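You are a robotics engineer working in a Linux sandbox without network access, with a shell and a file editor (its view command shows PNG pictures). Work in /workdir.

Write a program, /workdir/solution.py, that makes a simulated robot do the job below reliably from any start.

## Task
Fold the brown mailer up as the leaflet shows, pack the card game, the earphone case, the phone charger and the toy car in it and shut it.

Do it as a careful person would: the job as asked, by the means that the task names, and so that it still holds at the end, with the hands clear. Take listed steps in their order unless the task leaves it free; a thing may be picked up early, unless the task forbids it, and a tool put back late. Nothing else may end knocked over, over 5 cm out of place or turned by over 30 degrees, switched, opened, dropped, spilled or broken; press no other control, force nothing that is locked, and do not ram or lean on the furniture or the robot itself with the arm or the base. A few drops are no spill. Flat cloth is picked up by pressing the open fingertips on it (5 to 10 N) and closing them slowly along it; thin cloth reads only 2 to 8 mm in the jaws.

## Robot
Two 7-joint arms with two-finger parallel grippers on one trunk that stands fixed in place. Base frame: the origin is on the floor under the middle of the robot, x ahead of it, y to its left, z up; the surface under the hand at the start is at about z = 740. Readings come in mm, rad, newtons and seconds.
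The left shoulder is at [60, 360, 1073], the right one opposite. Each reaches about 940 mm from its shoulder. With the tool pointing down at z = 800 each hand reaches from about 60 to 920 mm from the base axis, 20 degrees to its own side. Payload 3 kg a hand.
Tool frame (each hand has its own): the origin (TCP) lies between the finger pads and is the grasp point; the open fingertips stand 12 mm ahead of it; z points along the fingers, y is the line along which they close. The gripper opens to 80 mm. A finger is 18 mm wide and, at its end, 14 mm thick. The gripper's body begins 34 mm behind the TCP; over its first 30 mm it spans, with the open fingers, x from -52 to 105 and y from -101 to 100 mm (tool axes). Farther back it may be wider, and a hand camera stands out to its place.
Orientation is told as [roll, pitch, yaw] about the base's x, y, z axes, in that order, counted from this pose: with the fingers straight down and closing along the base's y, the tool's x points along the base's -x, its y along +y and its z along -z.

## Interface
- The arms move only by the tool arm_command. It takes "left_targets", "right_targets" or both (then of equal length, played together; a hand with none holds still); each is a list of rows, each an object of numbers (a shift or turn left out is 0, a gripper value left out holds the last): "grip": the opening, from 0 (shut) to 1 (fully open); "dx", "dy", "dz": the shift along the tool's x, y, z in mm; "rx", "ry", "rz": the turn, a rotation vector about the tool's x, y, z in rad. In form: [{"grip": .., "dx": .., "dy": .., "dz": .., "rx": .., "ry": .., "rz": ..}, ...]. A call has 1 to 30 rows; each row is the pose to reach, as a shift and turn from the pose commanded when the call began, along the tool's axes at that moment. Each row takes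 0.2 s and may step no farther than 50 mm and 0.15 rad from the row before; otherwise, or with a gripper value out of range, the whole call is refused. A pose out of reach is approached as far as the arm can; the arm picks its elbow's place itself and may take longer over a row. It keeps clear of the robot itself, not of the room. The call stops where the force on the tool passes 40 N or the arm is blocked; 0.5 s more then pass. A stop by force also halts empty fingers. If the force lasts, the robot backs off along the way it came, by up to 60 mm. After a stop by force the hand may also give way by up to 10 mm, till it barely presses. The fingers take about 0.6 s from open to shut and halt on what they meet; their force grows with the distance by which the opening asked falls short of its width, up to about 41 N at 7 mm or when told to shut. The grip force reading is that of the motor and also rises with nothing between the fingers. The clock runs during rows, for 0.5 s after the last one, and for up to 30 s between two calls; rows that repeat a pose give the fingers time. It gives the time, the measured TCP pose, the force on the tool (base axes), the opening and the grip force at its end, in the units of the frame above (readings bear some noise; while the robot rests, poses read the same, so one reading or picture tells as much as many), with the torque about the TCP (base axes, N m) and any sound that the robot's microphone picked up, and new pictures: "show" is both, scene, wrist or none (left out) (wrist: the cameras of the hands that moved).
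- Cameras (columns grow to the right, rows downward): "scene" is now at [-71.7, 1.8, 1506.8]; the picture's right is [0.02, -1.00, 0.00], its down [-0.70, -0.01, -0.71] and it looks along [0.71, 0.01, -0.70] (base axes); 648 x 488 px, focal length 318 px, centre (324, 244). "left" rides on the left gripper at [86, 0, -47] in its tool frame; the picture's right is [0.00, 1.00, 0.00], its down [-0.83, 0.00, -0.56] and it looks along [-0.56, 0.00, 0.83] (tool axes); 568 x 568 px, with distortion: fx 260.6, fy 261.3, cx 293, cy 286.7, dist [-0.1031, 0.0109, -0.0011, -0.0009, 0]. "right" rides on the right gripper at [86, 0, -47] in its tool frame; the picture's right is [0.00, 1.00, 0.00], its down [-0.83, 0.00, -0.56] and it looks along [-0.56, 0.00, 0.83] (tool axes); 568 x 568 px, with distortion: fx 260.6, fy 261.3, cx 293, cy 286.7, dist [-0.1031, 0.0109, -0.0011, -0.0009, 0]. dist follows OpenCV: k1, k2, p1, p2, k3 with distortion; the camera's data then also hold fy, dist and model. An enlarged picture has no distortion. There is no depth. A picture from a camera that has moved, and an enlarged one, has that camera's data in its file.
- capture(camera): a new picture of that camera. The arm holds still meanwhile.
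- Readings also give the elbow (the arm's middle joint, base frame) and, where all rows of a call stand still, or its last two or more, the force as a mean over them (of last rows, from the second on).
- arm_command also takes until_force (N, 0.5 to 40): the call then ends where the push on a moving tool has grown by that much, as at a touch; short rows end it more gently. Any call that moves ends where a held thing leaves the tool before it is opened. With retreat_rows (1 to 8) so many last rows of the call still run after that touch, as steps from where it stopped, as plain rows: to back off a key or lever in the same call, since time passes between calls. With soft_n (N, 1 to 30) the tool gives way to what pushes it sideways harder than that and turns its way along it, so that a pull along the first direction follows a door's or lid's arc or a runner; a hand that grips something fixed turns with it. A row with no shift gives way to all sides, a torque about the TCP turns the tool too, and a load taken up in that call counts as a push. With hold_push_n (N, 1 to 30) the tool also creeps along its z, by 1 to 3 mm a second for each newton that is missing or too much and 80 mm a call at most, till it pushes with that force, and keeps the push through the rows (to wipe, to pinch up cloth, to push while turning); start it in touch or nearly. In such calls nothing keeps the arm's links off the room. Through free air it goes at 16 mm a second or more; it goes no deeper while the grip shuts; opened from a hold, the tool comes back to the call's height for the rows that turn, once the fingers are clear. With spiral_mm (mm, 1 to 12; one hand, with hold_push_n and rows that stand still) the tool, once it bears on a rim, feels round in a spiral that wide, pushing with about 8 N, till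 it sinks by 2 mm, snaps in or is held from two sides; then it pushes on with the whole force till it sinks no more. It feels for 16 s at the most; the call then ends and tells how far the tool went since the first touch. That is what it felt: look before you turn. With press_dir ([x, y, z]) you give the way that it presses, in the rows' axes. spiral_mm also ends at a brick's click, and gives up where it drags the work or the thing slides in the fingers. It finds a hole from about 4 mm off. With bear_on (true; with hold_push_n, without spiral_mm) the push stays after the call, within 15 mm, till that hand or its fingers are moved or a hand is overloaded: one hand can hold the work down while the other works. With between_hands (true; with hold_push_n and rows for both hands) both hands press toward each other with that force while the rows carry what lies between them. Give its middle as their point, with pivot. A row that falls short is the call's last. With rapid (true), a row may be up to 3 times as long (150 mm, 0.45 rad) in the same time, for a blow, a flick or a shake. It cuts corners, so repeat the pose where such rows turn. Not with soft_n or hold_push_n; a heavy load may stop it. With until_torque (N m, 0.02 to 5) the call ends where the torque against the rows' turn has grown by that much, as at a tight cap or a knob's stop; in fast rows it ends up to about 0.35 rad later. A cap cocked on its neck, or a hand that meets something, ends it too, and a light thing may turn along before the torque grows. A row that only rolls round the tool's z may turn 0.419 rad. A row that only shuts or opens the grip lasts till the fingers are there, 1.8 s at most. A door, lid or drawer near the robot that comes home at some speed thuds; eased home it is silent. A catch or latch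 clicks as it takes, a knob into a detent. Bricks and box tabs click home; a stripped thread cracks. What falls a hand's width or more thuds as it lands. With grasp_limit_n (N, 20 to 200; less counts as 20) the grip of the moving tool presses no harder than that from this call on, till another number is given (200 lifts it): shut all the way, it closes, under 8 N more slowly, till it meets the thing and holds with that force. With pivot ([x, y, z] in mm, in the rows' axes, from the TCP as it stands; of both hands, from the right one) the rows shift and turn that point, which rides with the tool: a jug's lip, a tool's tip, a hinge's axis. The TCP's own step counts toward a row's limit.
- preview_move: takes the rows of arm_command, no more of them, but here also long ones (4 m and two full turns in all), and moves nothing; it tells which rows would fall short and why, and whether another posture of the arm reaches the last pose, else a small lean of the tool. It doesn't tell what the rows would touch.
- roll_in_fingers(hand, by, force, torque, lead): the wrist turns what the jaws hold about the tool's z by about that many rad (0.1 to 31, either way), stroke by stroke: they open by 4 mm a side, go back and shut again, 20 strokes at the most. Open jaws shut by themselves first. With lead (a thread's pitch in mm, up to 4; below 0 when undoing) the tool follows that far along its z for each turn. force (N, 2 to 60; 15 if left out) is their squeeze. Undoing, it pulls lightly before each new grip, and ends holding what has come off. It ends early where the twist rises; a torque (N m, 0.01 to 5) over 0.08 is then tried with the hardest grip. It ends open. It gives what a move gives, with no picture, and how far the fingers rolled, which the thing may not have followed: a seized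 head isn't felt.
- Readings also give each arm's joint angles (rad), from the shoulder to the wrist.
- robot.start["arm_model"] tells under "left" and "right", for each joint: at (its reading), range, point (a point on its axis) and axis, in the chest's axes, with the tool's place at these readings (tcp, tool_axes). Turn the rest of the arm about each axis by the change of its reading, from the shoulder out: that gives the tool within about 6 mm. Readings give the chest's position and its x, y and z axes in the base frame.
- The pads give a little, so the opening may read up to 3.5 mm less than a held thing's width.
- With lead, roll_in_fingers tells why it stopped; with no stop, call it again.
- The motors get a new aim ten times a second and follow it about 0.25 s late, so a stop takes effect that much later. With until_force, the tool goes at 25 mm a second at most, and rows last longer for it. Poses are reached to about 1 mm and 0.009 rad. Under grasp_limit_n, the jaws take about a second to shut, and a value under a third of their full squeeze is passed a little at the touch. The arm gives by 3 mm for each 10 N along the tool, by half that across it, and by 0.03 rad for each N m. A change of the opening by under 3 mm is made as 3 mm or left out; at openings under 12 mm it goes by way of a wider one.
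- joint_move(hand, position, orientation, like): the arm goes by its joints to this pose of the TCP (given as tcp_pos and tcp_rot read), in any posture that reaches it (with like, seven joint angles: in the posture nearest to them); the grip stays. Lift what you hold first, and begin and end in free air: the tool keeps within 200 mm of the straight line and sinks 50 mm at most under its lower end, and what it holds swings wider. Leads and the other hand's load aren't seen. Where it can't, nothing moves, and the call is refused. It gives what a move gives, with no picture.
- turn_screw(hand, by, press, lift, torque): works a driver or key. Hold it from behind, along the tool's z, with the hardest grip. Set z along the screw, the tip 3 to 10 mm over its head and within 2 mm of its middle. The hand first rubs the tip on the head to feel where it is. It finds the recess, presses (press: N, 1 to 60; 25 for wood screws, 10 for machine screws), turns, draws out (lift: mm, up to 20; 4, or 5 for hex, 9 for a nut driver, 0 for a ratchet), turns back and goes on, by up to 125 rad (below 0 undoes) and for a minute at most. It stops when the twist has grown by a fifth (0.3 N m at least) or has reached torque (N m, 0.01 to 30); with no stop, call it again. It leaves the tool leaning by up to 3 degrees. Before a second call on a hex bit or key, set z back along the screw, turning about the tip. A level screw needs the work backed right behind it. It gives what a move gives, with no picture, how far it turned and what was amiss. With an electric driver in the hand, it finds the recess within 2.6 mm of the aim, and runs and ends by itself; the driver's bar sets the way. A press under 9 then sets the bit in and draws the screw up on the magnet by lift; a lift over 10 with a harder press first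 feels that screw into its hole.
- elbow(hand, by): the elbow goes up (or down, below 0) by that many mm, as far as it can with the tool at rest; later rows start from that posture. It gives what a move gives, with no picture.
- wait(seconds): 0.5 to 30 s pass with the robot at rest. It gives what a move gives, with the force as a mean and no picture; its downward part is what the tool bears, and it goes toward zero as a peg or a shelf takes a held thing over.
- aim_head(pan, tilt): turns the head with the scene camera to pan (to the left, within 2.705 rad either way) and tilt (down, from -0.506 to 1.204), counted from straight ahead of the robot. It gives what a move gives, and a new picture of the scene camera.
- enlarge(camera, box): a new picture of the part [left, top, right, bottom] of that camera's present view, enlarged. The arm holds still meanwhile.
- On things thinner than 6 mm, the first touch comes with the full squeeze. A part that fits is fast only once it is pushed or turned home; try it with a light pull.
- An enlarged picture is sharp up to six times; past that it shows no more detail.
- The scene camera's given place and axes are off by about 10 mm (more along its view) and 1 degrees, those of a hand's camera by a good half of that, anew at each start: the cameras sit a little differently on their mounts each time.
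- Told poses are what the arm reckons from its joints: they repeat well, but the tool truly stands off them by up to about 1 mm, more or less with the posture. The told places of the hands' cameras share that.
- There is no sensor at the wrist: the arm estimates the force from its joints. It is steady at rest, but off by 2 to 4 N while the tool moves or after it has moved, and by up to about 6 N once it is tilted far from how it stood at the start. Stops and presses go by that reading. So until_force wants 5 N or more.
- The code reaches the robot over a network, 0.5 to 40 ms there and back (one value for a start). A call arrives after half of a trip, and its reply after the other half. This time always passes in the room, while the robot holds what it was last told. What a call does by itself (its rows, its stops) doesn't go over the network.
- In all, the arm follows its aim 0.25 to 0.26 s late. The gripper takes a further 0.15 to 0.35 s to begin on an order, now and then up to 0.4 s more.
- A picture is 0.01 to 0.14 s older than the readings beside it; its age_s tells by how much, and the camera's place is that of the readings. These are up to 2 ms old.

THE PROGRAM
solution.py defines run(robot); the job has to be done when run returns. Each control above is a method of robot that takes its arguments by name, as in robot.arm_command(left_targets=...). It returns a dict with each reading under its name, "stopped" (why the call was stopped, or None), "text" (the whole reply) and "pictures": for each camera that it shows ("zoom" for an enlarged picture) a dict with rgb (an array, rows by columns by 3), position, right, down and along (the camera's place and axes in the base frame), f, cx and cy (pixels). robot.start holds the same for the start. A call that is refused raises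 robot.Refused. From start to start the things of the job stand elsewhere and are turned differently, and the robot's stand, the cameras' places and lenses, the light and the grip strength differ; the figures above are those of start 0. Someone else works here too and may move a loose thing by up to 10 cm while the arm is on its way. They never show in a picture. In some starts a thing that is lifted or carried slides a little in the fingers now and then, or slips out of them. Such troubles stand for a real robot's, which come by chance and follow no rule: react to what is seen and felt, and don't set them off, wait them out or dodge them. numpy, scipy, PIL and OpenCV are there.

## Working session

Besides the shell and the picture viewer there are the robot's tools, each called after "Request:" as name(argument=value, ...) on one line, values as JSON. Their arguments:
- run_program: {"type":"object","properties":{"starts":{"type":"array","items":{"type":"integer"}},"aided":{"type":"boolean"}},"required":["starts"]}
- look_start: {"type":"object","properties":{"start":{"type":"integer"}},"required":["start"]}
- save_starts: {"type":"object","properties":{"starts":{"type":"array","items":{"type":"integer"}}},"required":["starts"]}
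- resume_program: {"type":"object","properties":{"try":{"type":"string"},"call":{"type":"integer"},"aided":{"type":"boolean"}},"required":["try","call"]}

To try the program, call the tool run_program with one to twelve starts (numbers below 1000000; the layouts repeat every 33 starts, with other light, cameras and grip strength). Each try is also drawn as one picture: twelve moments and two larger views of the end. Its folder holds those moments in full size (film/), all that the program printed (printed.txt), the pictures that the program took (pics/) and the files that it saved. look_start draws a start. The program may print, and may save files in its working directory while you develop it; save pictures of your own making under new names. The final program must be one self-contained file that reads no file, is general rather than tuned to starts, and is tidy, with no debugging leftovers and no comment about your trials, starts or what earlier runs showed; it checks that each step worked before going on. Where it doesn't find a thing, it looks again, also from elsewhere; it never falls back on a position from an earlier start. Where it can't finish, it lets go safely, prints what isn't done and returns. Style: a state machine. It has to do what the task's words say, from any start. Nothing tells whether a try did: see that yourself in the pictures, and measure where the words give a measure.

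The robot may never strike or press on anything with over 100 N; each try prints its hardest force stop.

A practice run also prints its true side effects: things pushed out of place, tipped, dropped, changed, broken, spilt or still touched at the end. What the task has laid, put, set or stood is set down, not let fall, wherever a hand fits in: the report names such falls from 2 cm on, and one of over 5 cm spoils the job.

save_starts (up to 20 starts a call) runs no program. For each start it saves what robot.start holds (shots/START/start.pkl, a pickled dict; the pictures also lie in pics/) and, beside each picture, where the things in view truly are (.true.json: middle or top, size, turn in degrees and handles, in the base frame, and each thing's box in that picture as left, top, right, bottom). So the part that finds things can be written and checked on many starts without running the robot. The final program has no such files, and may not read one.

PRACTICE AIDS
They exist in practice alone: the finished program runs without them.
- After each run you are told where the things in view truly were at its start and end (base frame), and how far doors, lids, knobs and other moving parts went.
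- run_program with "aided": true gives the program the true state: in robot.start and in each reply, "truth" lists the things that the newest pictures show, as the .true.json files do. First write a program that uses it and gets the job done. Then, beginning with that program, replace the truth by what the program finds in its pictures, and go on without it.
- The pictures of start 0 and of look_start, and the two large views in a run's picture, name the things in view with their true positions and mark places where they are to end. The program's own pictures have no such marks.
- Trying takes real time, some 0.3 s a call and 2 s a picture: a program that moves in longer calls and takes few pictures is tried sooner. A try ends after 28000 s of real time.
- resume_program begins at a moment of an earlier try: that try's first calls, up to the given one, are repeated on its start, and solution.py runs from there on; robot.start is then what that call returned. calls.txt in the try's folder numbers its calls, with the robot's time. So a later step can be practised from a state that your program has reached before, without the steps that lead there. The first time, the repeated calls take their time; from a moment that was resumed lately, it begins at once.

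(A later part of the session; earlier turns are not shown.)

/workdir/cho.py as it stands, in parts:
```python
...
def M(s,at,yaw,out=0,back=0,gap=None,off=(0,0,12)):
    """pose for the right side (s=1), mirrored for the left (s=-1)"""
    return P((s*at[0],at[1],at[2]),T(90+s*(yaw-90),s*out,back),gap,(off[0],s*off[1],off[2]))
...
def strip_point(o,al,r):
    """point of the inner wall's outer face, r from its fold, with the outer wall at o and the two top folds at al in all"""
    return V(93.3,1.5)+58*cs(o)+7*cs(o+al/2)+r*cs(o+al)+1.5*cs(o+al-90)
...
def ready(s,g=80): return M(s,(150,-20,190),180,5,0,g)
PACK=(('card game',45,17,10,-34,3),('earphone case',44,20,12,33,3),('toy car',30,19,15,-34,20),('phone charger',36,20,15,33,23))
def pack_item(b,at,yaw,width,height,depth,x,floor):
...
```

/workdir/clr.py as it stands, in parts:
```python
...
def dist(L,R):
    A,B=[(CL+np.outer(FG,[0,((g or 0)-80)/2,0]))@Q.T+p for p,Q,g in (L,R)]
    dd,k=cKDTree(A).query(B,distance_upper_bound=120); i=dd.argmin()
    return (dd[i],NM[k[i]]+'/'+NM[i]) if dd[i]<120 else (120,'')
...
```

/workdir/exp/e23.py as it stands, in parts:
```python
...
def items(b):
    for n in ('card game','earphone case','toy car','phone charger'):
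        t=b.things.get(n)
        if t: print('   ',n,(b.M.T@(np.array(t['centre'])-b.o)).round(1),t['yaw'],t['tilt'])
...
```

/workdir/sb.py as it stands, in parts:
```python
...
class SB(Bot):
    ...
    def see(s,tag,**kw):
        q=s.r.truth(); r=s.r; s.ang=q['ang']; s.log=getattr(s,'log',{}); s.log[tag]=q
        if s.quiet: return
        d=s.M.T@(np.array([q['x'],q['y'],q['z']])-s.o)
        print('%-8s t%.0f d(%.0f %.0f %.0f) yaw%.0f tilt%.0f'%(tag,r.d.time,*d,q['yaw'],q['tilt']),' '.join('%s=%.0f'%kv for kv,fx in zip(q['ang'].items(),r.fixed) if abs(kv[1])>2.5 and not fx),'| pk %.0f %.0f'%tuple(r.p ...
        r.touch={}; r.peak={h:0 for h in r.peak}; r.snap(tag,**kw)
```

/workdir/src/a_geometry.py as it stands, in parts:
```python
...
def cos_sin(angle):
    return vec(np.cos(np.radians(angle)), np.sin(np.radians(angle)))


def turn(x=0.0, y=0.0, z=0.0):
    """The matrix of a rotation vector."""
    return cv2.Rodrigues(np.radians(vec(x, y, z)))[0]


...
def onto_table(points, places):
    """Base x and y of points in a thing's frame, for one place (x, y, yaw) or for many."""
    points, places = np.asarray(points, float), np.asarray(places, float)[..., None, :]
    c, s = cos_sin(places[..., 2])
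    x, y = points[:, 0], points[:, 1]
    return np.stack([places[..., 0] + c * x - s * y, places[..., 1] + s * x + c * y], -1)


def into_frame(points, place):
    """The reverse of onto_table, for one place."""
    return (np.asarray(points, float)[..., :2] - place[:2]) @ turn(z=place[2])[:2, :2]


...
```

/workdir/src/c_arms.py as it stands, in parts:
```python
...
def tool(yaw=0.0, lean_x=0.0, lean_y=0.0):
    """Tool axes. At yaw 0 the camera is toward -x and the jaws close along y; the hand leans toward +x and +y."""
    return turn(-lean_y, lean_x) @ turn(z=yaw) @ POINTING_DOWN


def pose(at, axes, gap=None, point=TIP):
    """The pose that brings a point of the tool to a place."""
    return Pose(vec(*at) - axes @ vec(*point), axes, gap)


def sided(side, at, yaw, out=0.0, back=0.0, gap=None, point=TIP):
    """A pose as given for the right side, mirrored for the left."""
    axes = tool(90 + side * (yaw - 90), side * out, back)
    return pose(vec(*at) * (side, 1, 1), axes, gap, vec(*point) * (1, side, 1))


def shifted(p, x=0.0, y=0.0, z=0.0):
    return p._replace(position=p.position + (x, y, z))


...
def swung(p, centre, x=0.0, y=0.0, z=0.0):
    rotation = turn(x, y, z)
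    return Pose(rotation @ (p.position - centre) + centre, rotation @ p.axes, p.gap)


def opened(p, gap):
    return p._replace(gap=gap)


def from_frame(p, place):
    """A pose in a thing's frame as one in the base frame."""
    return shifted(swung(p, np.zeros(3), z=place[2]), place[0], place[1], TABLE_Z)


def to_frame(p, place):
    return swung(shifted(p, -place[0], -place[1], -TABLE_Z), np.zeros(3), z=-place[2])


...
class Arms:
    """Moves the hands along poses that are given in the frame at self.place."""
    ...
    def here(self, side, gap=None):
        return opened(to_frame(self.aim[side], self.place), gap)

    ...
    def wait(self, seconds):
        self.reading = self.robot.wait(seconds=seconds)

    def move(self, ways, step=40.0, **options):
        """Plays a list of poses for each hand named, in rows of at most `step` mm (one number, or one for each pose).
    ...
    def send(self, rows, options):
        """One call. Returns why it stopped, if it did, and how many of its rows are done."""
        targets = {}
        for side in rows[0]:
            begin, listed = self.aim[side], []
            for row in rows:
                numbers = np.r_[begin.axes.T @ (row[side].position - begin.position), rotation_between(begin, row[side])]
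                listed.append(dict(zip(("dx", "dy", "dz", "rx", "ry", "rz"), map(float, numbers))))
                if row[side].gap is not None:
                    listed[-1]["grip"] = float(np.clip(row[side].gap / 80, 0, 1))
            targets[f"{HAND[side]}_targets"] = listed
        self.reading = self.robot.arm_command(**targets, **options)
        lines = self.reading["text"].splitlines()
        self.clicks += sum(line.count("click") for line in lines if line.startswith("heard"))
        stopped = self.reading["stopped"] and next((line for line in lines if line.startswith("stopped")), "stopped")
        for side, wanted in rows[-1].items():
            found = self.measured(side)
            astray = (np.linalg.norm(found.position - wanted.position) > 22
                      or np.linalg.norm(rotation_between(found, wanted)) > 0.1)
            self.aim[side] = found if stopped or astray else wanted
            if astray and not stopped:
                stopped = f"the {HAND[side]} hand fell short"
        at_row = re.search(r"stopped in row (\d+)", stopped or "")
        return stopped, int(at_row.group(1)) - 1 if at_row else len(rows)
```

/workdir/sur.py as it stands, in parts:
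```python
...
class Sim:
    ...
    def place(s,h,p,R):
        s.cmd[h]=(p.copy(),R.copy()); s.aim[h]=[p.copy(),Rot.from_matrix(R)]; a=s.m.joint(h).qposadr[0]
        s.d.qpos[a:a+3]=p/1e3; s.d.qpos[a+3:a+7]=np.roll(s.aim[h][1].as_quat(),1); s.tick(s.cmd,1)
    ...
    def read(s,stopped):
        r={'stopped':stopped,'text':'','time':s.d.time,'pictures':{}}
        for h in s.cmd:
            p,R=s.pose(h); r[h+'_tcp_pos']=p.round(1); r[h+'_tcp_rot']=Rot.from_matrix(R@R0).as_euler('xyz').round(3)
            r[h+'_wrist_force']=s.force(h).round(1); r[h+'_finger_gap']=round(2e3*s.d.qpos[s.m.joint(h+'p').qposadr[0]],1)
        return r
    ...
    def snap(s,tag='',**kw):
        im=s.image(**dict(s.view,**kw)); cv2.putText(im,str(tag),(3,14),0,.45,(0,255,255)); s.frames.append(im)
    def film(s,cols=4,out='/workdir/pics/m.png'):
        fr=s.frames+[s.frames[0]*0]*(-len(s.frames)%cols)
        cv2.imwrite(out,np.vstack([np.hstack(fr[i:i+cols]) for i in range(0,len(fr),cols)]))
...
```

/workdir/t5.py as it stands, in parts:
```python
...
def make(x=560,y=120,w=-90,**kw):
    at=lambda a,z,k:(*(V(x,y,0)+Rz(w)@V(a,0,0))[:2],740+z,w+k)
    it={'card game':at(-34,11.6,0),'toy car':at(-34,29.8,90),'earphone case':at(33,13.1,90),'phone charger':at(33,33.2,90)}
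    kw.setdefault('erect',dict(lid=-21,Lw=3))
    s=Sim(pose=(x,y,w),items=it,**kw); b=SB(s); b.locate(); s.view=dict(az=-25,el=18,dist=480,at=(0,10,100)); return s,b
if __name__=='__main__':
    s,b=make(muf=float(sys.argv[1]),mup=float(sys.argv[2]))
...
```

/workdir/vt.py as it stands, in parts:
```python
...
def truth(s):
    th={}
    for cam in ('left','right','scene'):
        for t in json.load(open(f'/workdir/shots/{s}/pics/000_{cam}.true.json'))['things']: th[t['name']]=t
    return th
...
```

```bash
cd /workdir
python - <<'E'
s=open('src/c_arms.py').read()
s=s.replace('''        stopped = self.reading["stopped"]
''','''        stopped = self.reading["stopped"] and next((line for line in lines if line.startswith("stopped")), "stopped")
''')
s=s.replace('''self.reading["text"])
        return stopped,''','''stopped or "")
        return stopped,''')
open('src/c_arms.py','w').write(s)
E
cat > c2.py <<'E'
from clr import *
def hold(s,lean,r,x): return M(s,(-x,-56.5,1.5+r),0,-lean,0,0)
for s in (1,-1):
  for lean,r,x in ((25,38,58),(30,41,59),(33,42,59),(25,38,68),(30,40,70)):
    if (s>0)!=(x<60): continue
    out=[]
    for y,back in ((-8,-8),(-4,-6),(0,-5),(0,-3)):
        ps=[M(s,(strip_point(90,al,42)[0],y,strip_point(90,al,42)[1]),90,l,back,g,(0,g/2,12)) for al,l,g in ((130,5,42),(145,-4,35),(158,-10,26))]+[M(s,(88,y,25),90,-7,back,19),M(s,(90,y,25),90,0,back,4),M(s,(92,-28,27),90,0,0,30),M(s,(89.8,-20,100),90,0,0,30)]
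        d=[dist(hold(s,lean,r,x),p) for p in ps]; out.append('%s'%[int(v[0]) for v in d]+min(d)[1])
    print(s,lean,r,x,*out)
E
python c2.py
```

```text
1 25 38 58 [15, 7, 4, 11, 23, 25, 39]box/palm [17, 10, 5, 13, 25, 25, 39]box/palm [20, 15, 10, 17, 27, 25, 39]box/palm [22, 18, 14, 19, 29, 25, 39]box/palm
1 30 41 59 [23, 13, 12, 19, 31, 33, 45]box/palm [25, 15, 12, 20, 32, 33, 45]box/palm [27, 19, 15, 22, 34, 33, 45]box/palm [28, 21, 17, 24, 35, 33, 45]box/palm
1 33 42 59 [27, 17, 16, 24, 35, 37, 49]box/palm [28, 19, 16, 24, 36, 37, 49]box/palm [31, 22, 18, 26, 37, 37, 49]box/palm [32, 24, 20, 27, 39, 37, 49]box/palm
-1 25 38 68 [24, 16, 12, 20, 33, 35, 36]box/palm [26, 18, 13, 22, 34, 35, 36]box/palm [28, 21, 15, 24, 36, 35, 36]box/palm [29, 24, 18, 26, 38, 35, 36]box/palm
-1 30 40 70 [33, 24, 21, 29, 42, 44, 52]box/palm [34, 26, 22, 30, 43, 44, 52]box/palm [35, 28, 23, 32, 44, 44, 52]box/palm [37, 30, 25, 33, 45, 44, 52]box/palm
```

```bash
cd /workdir && cat > src/d_moves.py <<'E'

# ---------------------------------------------------------------- front and back wall
# A crease springs back by about half, so every flap is bent well past the angle at which it is to stay.
# These two folds are made with the blank's left part over the table's edge, where a finger gets under it.

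def front_push(angle):
    """Shut fingers under the front wall's edge, and from 60 degrees on against its outer face."""
    c, s = cos_sin(angle)
    lean = np.interp(angle, (100, 170), (30, 18))
    axes = tool(90, np.interp(angle, (40, 80), (-8, 0)), -lean)
    if angle <= 60:
        return pose((-70, -48.5 - 58 * c - 1.5 * s, -12.4 + 58 * s - 1.5 * c), axes, 0, FAR_EDGE)
    r = np.interp(angle, (60, 120, 180), (42, 46, 47))
    rise = max(0, 18 * cos_sin(angle + lean - 180)[1])
    return pose((-70, -56.5 - r * c - 1.5 * s, 1.5 + r * s - 1.5 * c + rise), axes, 0, FAR_EDGE)


def fold_front(arms, most=147):
    def hold(z):
        return pose((52, 21, z), tool(270, 0, 26), 50, CAMERA_EDGE)

    def finger(y, z):
        return pose((-70, y, z), tool(90, -8, -30), 0, FAR_EDGE)

    arms.move({LEFT: [hold(90), hold(45), hold(9), hold(5), hold(-5)],
               RIGHT: [finger(-130, 100), finger(-128, 55), finger(-126, 10), finger(-122, -8), finger(-112, -21)]},
              step=(40, 40, 40, 16, 6))
    angles = (0, 10, 20, 30, 40, 50, 60, 75, 90, 105, 120, 135, most)
    arms.move({RIGHT: [finger(-106.5, -21)] + [front_push(angle) for angle in angles]}, step=12)
    arms.wait(6)
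    arms.move({RIGHT: [front_push(angle) for angle in (140, 120, 100, 80)] + [finger(-110, 75)]}, step=20)
    arms.move({LEFT: [hold(20), shifted(hold(80), y=90)], RIGHT: [finger(-112, 85), finger(-150, 130)]}, step=(10, 40))


def back_finger(y, z, lean, x=-62):
    return pose((x, y, z), tool(270, np.interp(x, (-60, -30), (-9, 0)), lean), 0, FAR_EDGE)


def back_push(angle, x=-62, lean=None):
    """Shut fingers under the back wall's top crease, and from 40 degrees on against its outer face."""
    c, s = cos_sin(angle)
    lean = lean or np.interp(angle, (0, 20, 45, 90), (45, 55, 62, 55))
    if angle <= 40:
        return back_finger(49.5 + 58 * c + 1.5 * s, -5.5 + 58 * s - 1.5 * c, lean, x)
    r = np.interp(angle, (40, 90, 150), (47, 45, 47))
    return back_finger(56.5 + r * c + 1.5 * s, 1.5 + r * s - 1.5 * c, lean, x)


def fold_back(arms, most=165):
    """The left hand lifts the lid by its far end, slides down it to the back wall and pushes that over."""
    def hold(y, z, lean=24):
        return pose((45, y, z), tool(90, 0, -lean), 50, CAMERA_EDGE)

    arms.move({RIGHT: [hold(-40, 95), hold(5, 80), hold(-5, 30), hold(-18, 9), hold(-18, 5), hold(-18, -6)],
               LEFT: [back_finger(y, z, 30) for y, z in ((270, 120), (290, 75), (290, 45), (289, 10), (285, -8), (275, -21))]},
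              step=(40, 40, 40, 40, 16, 6))
    arms.move({LEFT: [back_finger(*row) for row in (
        (268, -21, 30), (266, 5, 30), (260, 45, 30), (244, 88, 40), (220, 125, 52), (185, 150, 60),
        (155, 110, 60), (132, 60, 58), (120, 20, 52), (116, -5, 48))]}, step=25)
    arms.move({LEFT: [back_finger(107, -5, 48)] + [back_push(angle) for angle in (10, 20, 30, 40, 52, 65, 80)]}, step=14)
    arms.move({LEFT: [back_push(*row) for row in ((92, -60, 49), (105, -50, 42), (118, -30, 39), (128, -6, 38), (136, -8, 37))],
               RIGHT: [hold(-18, -6, lean) for lean in (25, 26, 27, 28, 29)]}, step=12)
    arms.move({LEFT: [back_push(angle, -8, 36) for angle in (138, 141, 144, 146)],
               RIGHT: [hold(*row) for row in ((-16, 10, 29), (-10, 30, 30), (-8, 55, 32), (-4, 80, 35), (0, 88, 36),
                                              (-50, 80, 36), (-120, 80, 36), (-190, 110, 25))]},
              step=(14, 14, 14, 14, 14, 40, 40, 40))
    arms.move({LEFT: [back_push(angle, -8, lean) for angle, lean in ((148, 31), (154, 25), (160, 20), (most, 16))]}, step=8)
    arms.wait(12)
    arms.move({LEFT: [back_push(angle, -8, lean) for angle, lean in ((155, 22), (140, 30), (120, 37), (100, 38), (80, 38))]
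               + [back_finger(115, 40, 38, -8), back_finger(215, 70, 38, -8)]}, step=25)


# ---------------------------------------------------------------- holding and carrying the box

def on_front_wall(side, angle=90.0, above=0.0, gap=0):
    """Jaws astride the front wall near one end. The left hand keeps clear of the finished left wall."""
    c, s = cos_sin(angle)
    x, r = (69 if side == RIGHT else 57) + 0.55 * above, 41 + above
    return sided(side, (x, -56.5 - r * c, 1.5 + r * s), 180, 31, angle - 90, gap)


def take_box(arms, side, angle=90.0):
    way = [on_front_wall(side, angle, above, 36) for above in (90, 50, 0)]
    arms.move({side: way + [on_front_wall(side, angle)] * 3 + [on_front_wall(side)]}, step=(40, 40, 20, 10, 10, 10, 10))


def leave_box(arms, side):
    wide = arms.here(side, 30)
    arms.move({side: [wide, wide, shifted(wide, x=side * 30, z=60)]}, step=25)


def carry_box(arms, side, route):
    """Takes the held box along a route of places, just off the table."""
    grip = arms.here(side, 0)
    way = [to_frame(from_frame(grip, place), arms.place) for place in route]
    arms.move({side: [shifted(p, z=6) for p in way] + way[-1:] * 2}, step=[12] + [30] * (len(way) - 1) + [10, 10])
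    arms.place = route[-1]


# ---------------------------------------------------------------- ears and side walls

def front_ear_push(side, angle, clear=0.0):
    c, s = cos_sin(angle)
    r, d = np.interp(angle, (0, 40, 150), (44, 39, 38)), np.interp(angle, (0, 90, 165), (14, 13, 12)) + clear
    yaw, out = (np.interp(angle, (0, 120), values) for values in ((150, 138), (20, 8)))
    return sided(side, (90 + r * c + d * s, -56.5 + r * s - d * c, 32), yaw, out, 0, 0)


def back_ear_push(side, angle, clear=0.0):
    c, s = cos_sin(angle)
    d, r, z, yaw, out, back = (np.interp(angle, (15, 60, 140), values) for values in (
        (19, 14, 10), (44, 39, 38), (28, 33, 34), (180, 152, 110), (34, 26, 7), (-22, -12, -13)))
    return sided(side, (90 + r * c + (d + clear) * s, 60 - r * s + (d + clear) * c, z), yaw, out, back, 0)


def fold_ears(arms, side):
    """Pushes both ears round onto their walls, then pinches the back one and draws the back wall in with it."""
    def pinch(y, z, gap):
        return sided(side, (91, y, z), 90, 0, -5, gap)

    arms.move({side: [sided(side, (150, -90, 100), 150, 20, 0, 0), front_ear_push(side, 0, 18)]})
    arms.move({side: [front_ear_push(side, angle) for angle in (0, 20, 40, 60, 80, 100, 120, 140, 155, 166)]}, step=14)
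    arms.move({side: [shifted(front_ear_push(side, 155, 2), z=45), sided(side, (150, 10, 85), 165, 30, -10, 0),
                      sided(side, (180, 75, 50), 180, 34, -22), sided(side, (168, 104, 32), 180, 34, -22),
                      back_ear_push(side, -25, 6)]}, step=30)
    arms.move({side: [back_ear_push(side, angle) for angle in (-20, 0, 20, 40, 60, 80, 100, 120, 140, 155, 170, 180)]}, step=14)
    arms.move({side: [shifted(back_ear_push(side, 165, 2), z=45), pinch(25, 88, 44), pinch(25, 88, 44), pinch(36, 40, 44)]
               + [pinch(36, 40, 0)] * 4}, step=25)
    arms.move({side: [swung(pinch(36, 40, 0), vec(0, 56.5, 1.5), x=angle) for angle in (6, 12, 16, 20)]}, until_force=12)
    wide = arms.here(side, 30)
    arms.move({side: [wide, wide, wide, shifted(wide, z=70)]}, step=25)


def on_inner_wall(wall, folds, r):
    """The point (x, z) of the inner wall's outer face, r from its crease, given the wall's and the two top folds' angles."""
    return (vec(93.3, 1.5) + 58 * cos_sin(wall) + 7 * cos_sin(wall + folds / 2)
            + r * cos_sin(wall + folds) + 1.5 * cos_sin(wall + folds - 90))


def side_finger(side, at, lean, gap, corner):
    """The inner finger at a point (x, z): its pad for corner 0, its back for corner 14."""
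    return sided(side, (at[0], -5, at[1]), 90, lean, -7, gap, (0, gap / 2 + corner, 12))


def roll_side(arms, side):
    """The holding hand tips the box so that a finger gets under the side's end. That finger rolls it up and over."""
    grip = arms.here(-side, 0)

    def tipped(angle):
        return swung(grip, vec(-93 * side, 0, 0), y=-angle * side)

    def finger(*at):
        return side_finger(side, at, 22, 0, 14)

    arms.move({side: [finger(232, 90), finger(232, 40), finger(228, 22), finger(219, 15), finger(207, 15)],
               -side: [grip, tipped(6.5)]}, step=(40, 40, 12, 12, 12))
    way = [finger(207, 22)] + [finger(*on_inner_wall(*angles, 57) - (5, 9)) for angles in ((16, 13), (24, 20))]
    way += [side_finger(side, on_inner_wall(wall, folds, r), lean, gap, corner) for wall, folds, r, lean, gap, corner in (
        (34, 28, 47, 25, 10, 14), (45, 36, 47, 25, 25, 14), (58, 48, 47, 25, 40, 14), (70, 60, 47, 25, 55, 14),
        (82, 72, 46, 25, 62, 12), (90, 85, 45, 25, 62, 6), (90, 100, 44, 22, 60, 0))]
    arms.move({side: way, -side: [tipped(5), grip]}, step=12)
    way = []
    for folds, lean in ((115, 14), (130, 5), (145, -4), (158, -10)):
        at = on_inner_wall(90, folds, 42)
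        way.append(side_finger(side, at, lean, (98.5 - at[0]) / cos_sin(lean)[0] + 1, 0))
    way += [sided(side, (x, -5, 25), 90, lean, -7, gap) for x, lean, gap in (
        (88, -7, 19), (89, -4, 14), (90.5, -1, 9), (90.5, 0, 4), (90.5, 0, 4), (90.5, 0, 4))]
    arms.move({side: way}, step=[8] * 4 + [3] * 6)


def latch_side(arms, side, reach=115):
    """The inner finger pushes the inner wall out and down till its tabs meet their slots."""
    def jaws(x, z):
        return sided(side, (x, -28, z), 90, 0, 0, 30)

    arms.move({side: [arms.here(side, 30), jaws(92, 27), jaws(reach, 27), jaws(reach, 20), jaws(reach, 10), jaws(reach, 10),
                      jaws(95, 12), jaws(89.8, 27)]}, step=(10, 20, 5, 3, 3, 3, 6, 10))


def leave_side(arms, side):
    arms.move({side: [sided(side, (89.8, -20, 100), 90, 0, 0, 30)]})


# ---------------------------------------------------------------- packing

Item = namedtuple("Item", "name length width height grip_depth x floor")
ITEMS = (Item("card game", 68, 45, 17, 10, -34, 3), Item("earphone case", 58, 44, 20, 12, 33, 3),
         Item("toy car", 70, 30, 19, 15, -34, 20), Item("phone charger", 46, 36, 20, 15, 33, 23))


def in_box(item, above, gap=None):
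    """The held item over its place. For the lower layer the hand leans so that it clears the side wall."""
    lean = -6 * np.sign(item.x) if item.floor < 10 else 0
    return pose((item.x, 2, item.floor + item.height / 2 + above), tool(90, lean), gap,
                (0, 0, 12 - item.grip_depth + item.height / 2))


# ---------------------------------------------------------------- wings, tuck flap and lid
# The lid's slope is 0 when it is shut and 90 when it stands upright.

LID_HINGE = vec(0, 56.5, 59.4)


def rising(slope):
    c, s = cos_sin(slope)
    return vec(0, -c, s)


def with_lid(p, slope):
    """A pose that is given for the upright lid, taken along to another slope."""
    return swung(p, LID_HINGE, x=90 - slope)


def wing_fork(side, angle, slope, gap, r=31, up=70):
    astride = sided(side, LID_HINGE + (82 + r, 0, up), 180, 25, 0, gap)
    return with_lid(swung(astride, LID_HINGE + (82 * side, 0, 0), z=-side * angle), slope)


def wing_edge(angle):
    """Where a wing's free edge is: its x, and how far in front of the lid."""
    c, s = cos_sin(angle)
    return vec(82 + 49 * c + 1.5 * s, 49 * s - 1.5 * c)


def wing_push(side, angle, slope, clear=0.0):
    x, ahead = wing_edge(angle)
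    at = LID_HINGE + (x + clear, 0, 0) + 72 * rising(slope) + ahead * rising(slope - 90)
    return sided(side, at, 180, 35, np.interp(slope, (35, 110), (-20, 15)), 0, FAR_EDGE)


def wing_jaws(side, x, ahead, gap, slope, out=69, up=70):
    """Jaws across the lid's side edge, told by the front pad's upper corner."""
    return with_lid(sided(side, LID_HINGE + (x, -ahead, up), 180, out, 0, gap, (-9, gap / 2, 12)), slope)


def fold_wings(arms, slope=110.0):
    """Both hands bend the wings in, clamp them flat on the lid and stand the lid upright."""
    def both(make, rows, step):
        arms.move({side: [make(side, *row) for row in rows] for side in HAND}, step=step)

    def on_edge(side, angle, out, clear=0.0):
        return wing_jaws(side, *wing_edge(angle) + (clear, -10), 54, slope, out)

    def clamp(side, slope, up):
        return opened(wing_jaws(side, 52, 4.5, 6, slope, up=up), 0)

    both(wing_fork, [(0, slope, 50, 85, 85), (0, slope, 50)], (40, 25))
    both(wing_fork, [(angle, slope, 6) for angle in (0, 0, 0, 0, 7, 14, 21, 28, 35, 42, 49, 55)], 40)
    slope -= 3
    both(wing_fork, [(42, slope, 6), (30, slope, 20), (22, slope, 36), (15, slope, 36, 80, 75)], 20)
    both(wing_push, [(20, slope, 25)] * 3 + [(20, slope, 8)], 20)
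    both(wing_push, [(angle, slope - angle / 45) for angle in (22, 35, 48, 60, 72, 88)], 9)
    slope -= 2
    both(wing_push, [(70, slope), (50, slope), (42, slope, 18)], 12)
    both(on_edge, [(42, 50, 22), (42, 60, 18), (42, 60, 18), (42, 60, 6), (45, 61), (60, 63), (75, 66), (90, 69)],
         [12] * 4 + [9] * 4)
    both(wing_jaws, [(*row, slope) for row in ((74, 39, 54), (67, 38, 44), (59, 35, 38), (54, 28, 30), (52, 19, 21), (52, 10, 12))], 5)
    both(clamp, [(slope, 70)] * 4 + [(upright, 68.5) for upright in np.linspace(slope, 90, 5)], 5)
    arms.wait(3)


def leave_wing(arms, side):
    way = [wing_jaws(side, *row, 90) for row in ((52, 12, 20), (55, 24, 36), (62, 35, 48), (75, 38, 50), (105, 38, 50))]
    arms.move({side: way + [wing_jaws(side, 140, 38, 50, 90, 50, 85)]}, step=(6, 6, 6, 10, 20, 30))


def across_lid(lean, out=24):
    return turn(x=-lean) @ tool(180, out)


def on_tuck(angle, slope, r):
    return LID_HINGE + 110 * rising(slope) + r * rising(slope - angle) + 1.5 * rising(slope - angle + 90)


def tuck_push(angle, slope, lean, r, corner):
    """The front finger on the tuck flap: its pad for corner 0, its back for corner 14."""
    return pose(on_tuck(angle, slope, r), across_lid(lean), 38, (9, 19 + corner, 12))


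def straddle(angle, slope, lean):
    """Jaws over the lid's front crease, with one fingertip on the tuck flap and one on the lid."""
    normal = rising(slope + 90)
    rear = on_tuck(angle, slope, 0) - LID_HINGE + 38 * rising(180 + lean)
    return tuck_push(angle, slope, lean, (1.5 - rear @ normal) / (rising(slope - angle) @ normal), 0)


def lid_push(slope, r, lean, gap, above=0.0):
    return pose(LID_HINGE + r * rising(slope) + (1.5 + above) * rising(slope + 90), across_lid(lean), gap, (9, -gap / 2, 12))


def backstop(y, z):
    return pose((0, y, z), tool(270, 0, 28), 70, FAR_EDGE)


def fold_tuck(arms):
    """The right hand leaves its wing and bends the tuck flap over, while the left one holds the lid."""
    leave_wing(arms, RIGHT)
    first = tuck_push(0, 90, 5, 43, 14)
    arms.move({RIGHT: [pose((140, 80, 215), across_lid(5, 40), 38), pose((80, 105, 235), across_lid(5), 38),
                       shifted(first, y=14, z=22), shifted(first, y=10)]}, step=(40, 40, 30, 15))
    way = [tuck_push(angle, 90, *row) for angle, *row in (
        (0, 5, 43, 14), (15, 7, 43, 14), (30, 9, 44, 14), (45, 11, 45, 14), (60, 13, 46, 14), (76, 15, 47, 14), (95, 17, 37, 0))]
    arms.move({RIGHT: way + [straddle(108, 90, 18), straddle(112, 90, 18)]}, step=7)
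    leave_wing(arms, LEFT)


def lower_lid(arms):
    """The right hand takes the lid down and leads the tuck flap in; the left one keeps the box from sliding."""
    arms.move({RIGHT: [straddle(112, *row) for row in ((82, 13), (74, 7), (66, 1), (58, -6), (50, -13), (44, -19))]}, step=8)
    arms.move({LEFT: [pose((-170, 110, 150), tool(350, -25, 15), 70), pose((-110, 150, 120), tool(310, -10, 25), 70),
                      backstop(130, 80), backstop(75, 46), backstop(58, 46)]}, step=(40, 40, 40, 25, 8))
    way = [straddle(*row) for row in ((116, 40, -22), (120, 35, -24), (122, 30, -24), (121, 26, -24), (117, 22, -24))]
    way += [lid_push(slope, r, -24, gap) for slope, r, gap in ((20, 73, 46), (17, 72, 56), (13, 71, 64), (8, 70, 64))]
    arms.move({RIGHT: way + [lid_push(0, 69, -20, 64), lid_push(0, 69, -20, 64, -5)]}, step=[5] * 10 + [3])
    arms.move({RIGHT: [lid_push(0, 69, -20, 64, above) for above in (10, 90)],
               LEFT: [backstop(75, 55), backstop(115, 110)]}, step=(8, 30))

E
cat > n1.py <<'E'
"""new-style choreography in the stand-in"""
import sys,sur,numpy as np
exec(''.join(open(f'/workdir/src/{n}.py').read() for n in ('a_geometry','c_arms','d_moves')))
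np.set_printoptions(precision=1,suppress=True,linewidth=200)
def see(s,a,tag,**kw):
    q=s.truth(); d=into_frame(vec(q['x'],q['y']),a.place)
    print('%-8s t%.0f d(%.0f %.0f) yaw%.0f tilt%.0f'%(tag,s.d.time,*d,q['yaw'],q['tilt']),' '.join('%s=%.0f'%kv for kv,fx in zip(q['ang'].items(),s.fixed) if abs(kv[1])>2.5 and not fx),'| pk %.0f %.0f'%tuple(s.peak.values()),*['%s:%.0f'%(k.replace('left','L').replace('right','R'),v) for k,v in s.touch.items()],*(() if s.fixed.any() else s.latched),flush=True)
    s.touch={}; s.peak={h:0 for h in s.peak}; s.snap(tag,**kw)
def locate(s,a): q=s.truth(); a.place=vec(q['x'],q['y'],q['yaw']); return q['ang']
def ready(side): return sided(side,(150,-20,190),180,5,0,80)
def endphase(x=560,y=120,w=-90,**kw):
    at=lambda a,z,k:(*onto_table([(a,0)],(x,y,w))[0],740+z,w+k)
    it={'card game':at(-34,11.6,0),'toy car':at(-34,29.8,90),'earphone case':at(33,13.1,90),'phone charger':at(33,33.2,90)}
    kw.setdefault('erect',dict(lid=-21,Lw=3)); s=sur.Sim(pose=(x,y,w),items=it,**kw); a=Arms(s); A=locate(s,a); s.view=dict(az=-25,el=18,dist=480,at=(0,10,100))
    a.move({k:[ready(k)] for k in HAND}); fold_wings(a,90-A['lid']); see(s,a,'wings'); fold_tuck(a); see(s,a,'tuck'); lower_lid(a); see(s,a,'shut'); return s
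def folding():
    s=sur.Sim(pose=(456,150,2),edge=420); a=Arms(s); locate(s,a)
    a.move({LEFT:[pose((0,200,200),tool(270))],RIGHT:[pose((0,-200,200),tool(90))]})
    fold_front(a); see(s,a,'F'); locate(s,a); fold_back(a); see(s,a,'B'); A=locate(s,a)
    a.move({LEFT:[pose((0,280,220),tool(270))]}); take_box(a,RIGHT,A['F']); see(s,a,'take'); carry_box(a,RIGHT,np.linspace(a.place,(560,120,-90),10)); see(s,a,'carried'); locate(s,a)
    for side in (LEFT,RIGHT):
        a.move({side:[ready(side)]}); fold_ears(a,side); see(s,a,'ears'); roll_side(a,side); see(s,a,'roll'); latch_side(a,side); leave_side(a,side); see(s,a,'latch')
        leave_box(a,-side); a.move({-side:[ready(-side)]}); A=locate(s,a)
        if side==LEFT: take_box(a,LEFT,A['F']); see(s,a,'swap')
    return s
if __name__=='__main__':
    s=folding() if sys.argv[1]=='f' else endphase(muf=1.1,mup=1.1)
    s.film(4,'/workdir/pics/m%s.png'%sys.argv[1])
E
(python n1.py f > o1.txt 2>&1 & python n1.py e > o2.txt 2>&1; wait; cat o1.txt o2.txt)
```

```text
F        t20 d(-0 1) yaw2 tilt0 F=82 | pk 23 6
B        t52 d(3 -12) yaw2 tilt0 F=79 B=87 lid=-12 | pk 20 27 L.box>tuck:8 L.box>lid:3 L.box>Lw:2 R.pilot>tuck:2 R.box>lid:6 R.palm>F:0 R.box>tuck:5
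take     t59 d(1 3) yaw0 tilt0 F=90 B=83 lid=-13 | pk 0 8
carried  t64 d(-2 -0) yaw-89 tilt0 F=89 B=70 lid=-17 | pk 0 7
ears     t85 d(0 2) yaw-90 tilt0 F=89 B=83 lid=-17 LFe=92 LBe=84 | pk 14 11
roll     t96 d(0 1) yaw-90 tilt0 F=90 B=84 lid=-14 LFe=90 LBe=91 Lo=89 Lt=90 Li=90 | pk 12 8 L
latch    t102 d(-1 0) yaw-89 tilt0 F=89 B=85 lid=-12 LFe=90 LBe=91 Lo=90 Lt=90 Li=90 | pk 28 19 L.palm>Lt:8 L
swap     t110 d(-1 1) yaw-88 tilt0 F=90 B=85 lid=-12 LFe=90 LBe=91 Lo=90 Lt=90 Li=90 | pk 7 11 L
ears     t131 d(1 4) yaw-89 tilt0 F=88 B=90 lid=-19 LFe=90 LBe=89 Lo=90 Lt=90 Li=90 RFe=92 RBe=89 Rw=5 | pk 20 23 R.box>Rw:7 R.box>lid:1 L
roll     t142 d(-0 1) yaw-89 tilt0 F=89 B=89 lid=-19 LFe=90 LBe=89 Lo=90 Lt=90 Li=90 RFe=90 RBe=89 Ro=90 Rt=90 Ri=90 Rw=5 | pk 12 12 R L
latch    t148 d(2 1) yaw-90 tilt0 F=89 B=89 lid=-19 LFe=90 LBe=89 Lo=90 Lt=90 Li=90 RFe=90 RBe=89 Ro=90 Rt=90 Ri=90 Rw=5 | pk 18 30 R.palm>Rt:8 R L
wings    t28 d(-3 -2) yaw-90 tilt0 Lw=180 Rw=180 | pk 7 7
tuck     t40 d(-3 -2) yaw-90 tilt0 tuck=110 Lw=104 Rw=102 | pk 10 9
shut     t54 d(-3 -2) yaw-90 tilt0 lid=92 tuck=88 Lw=104 Rw=101 | pk 8 9
```

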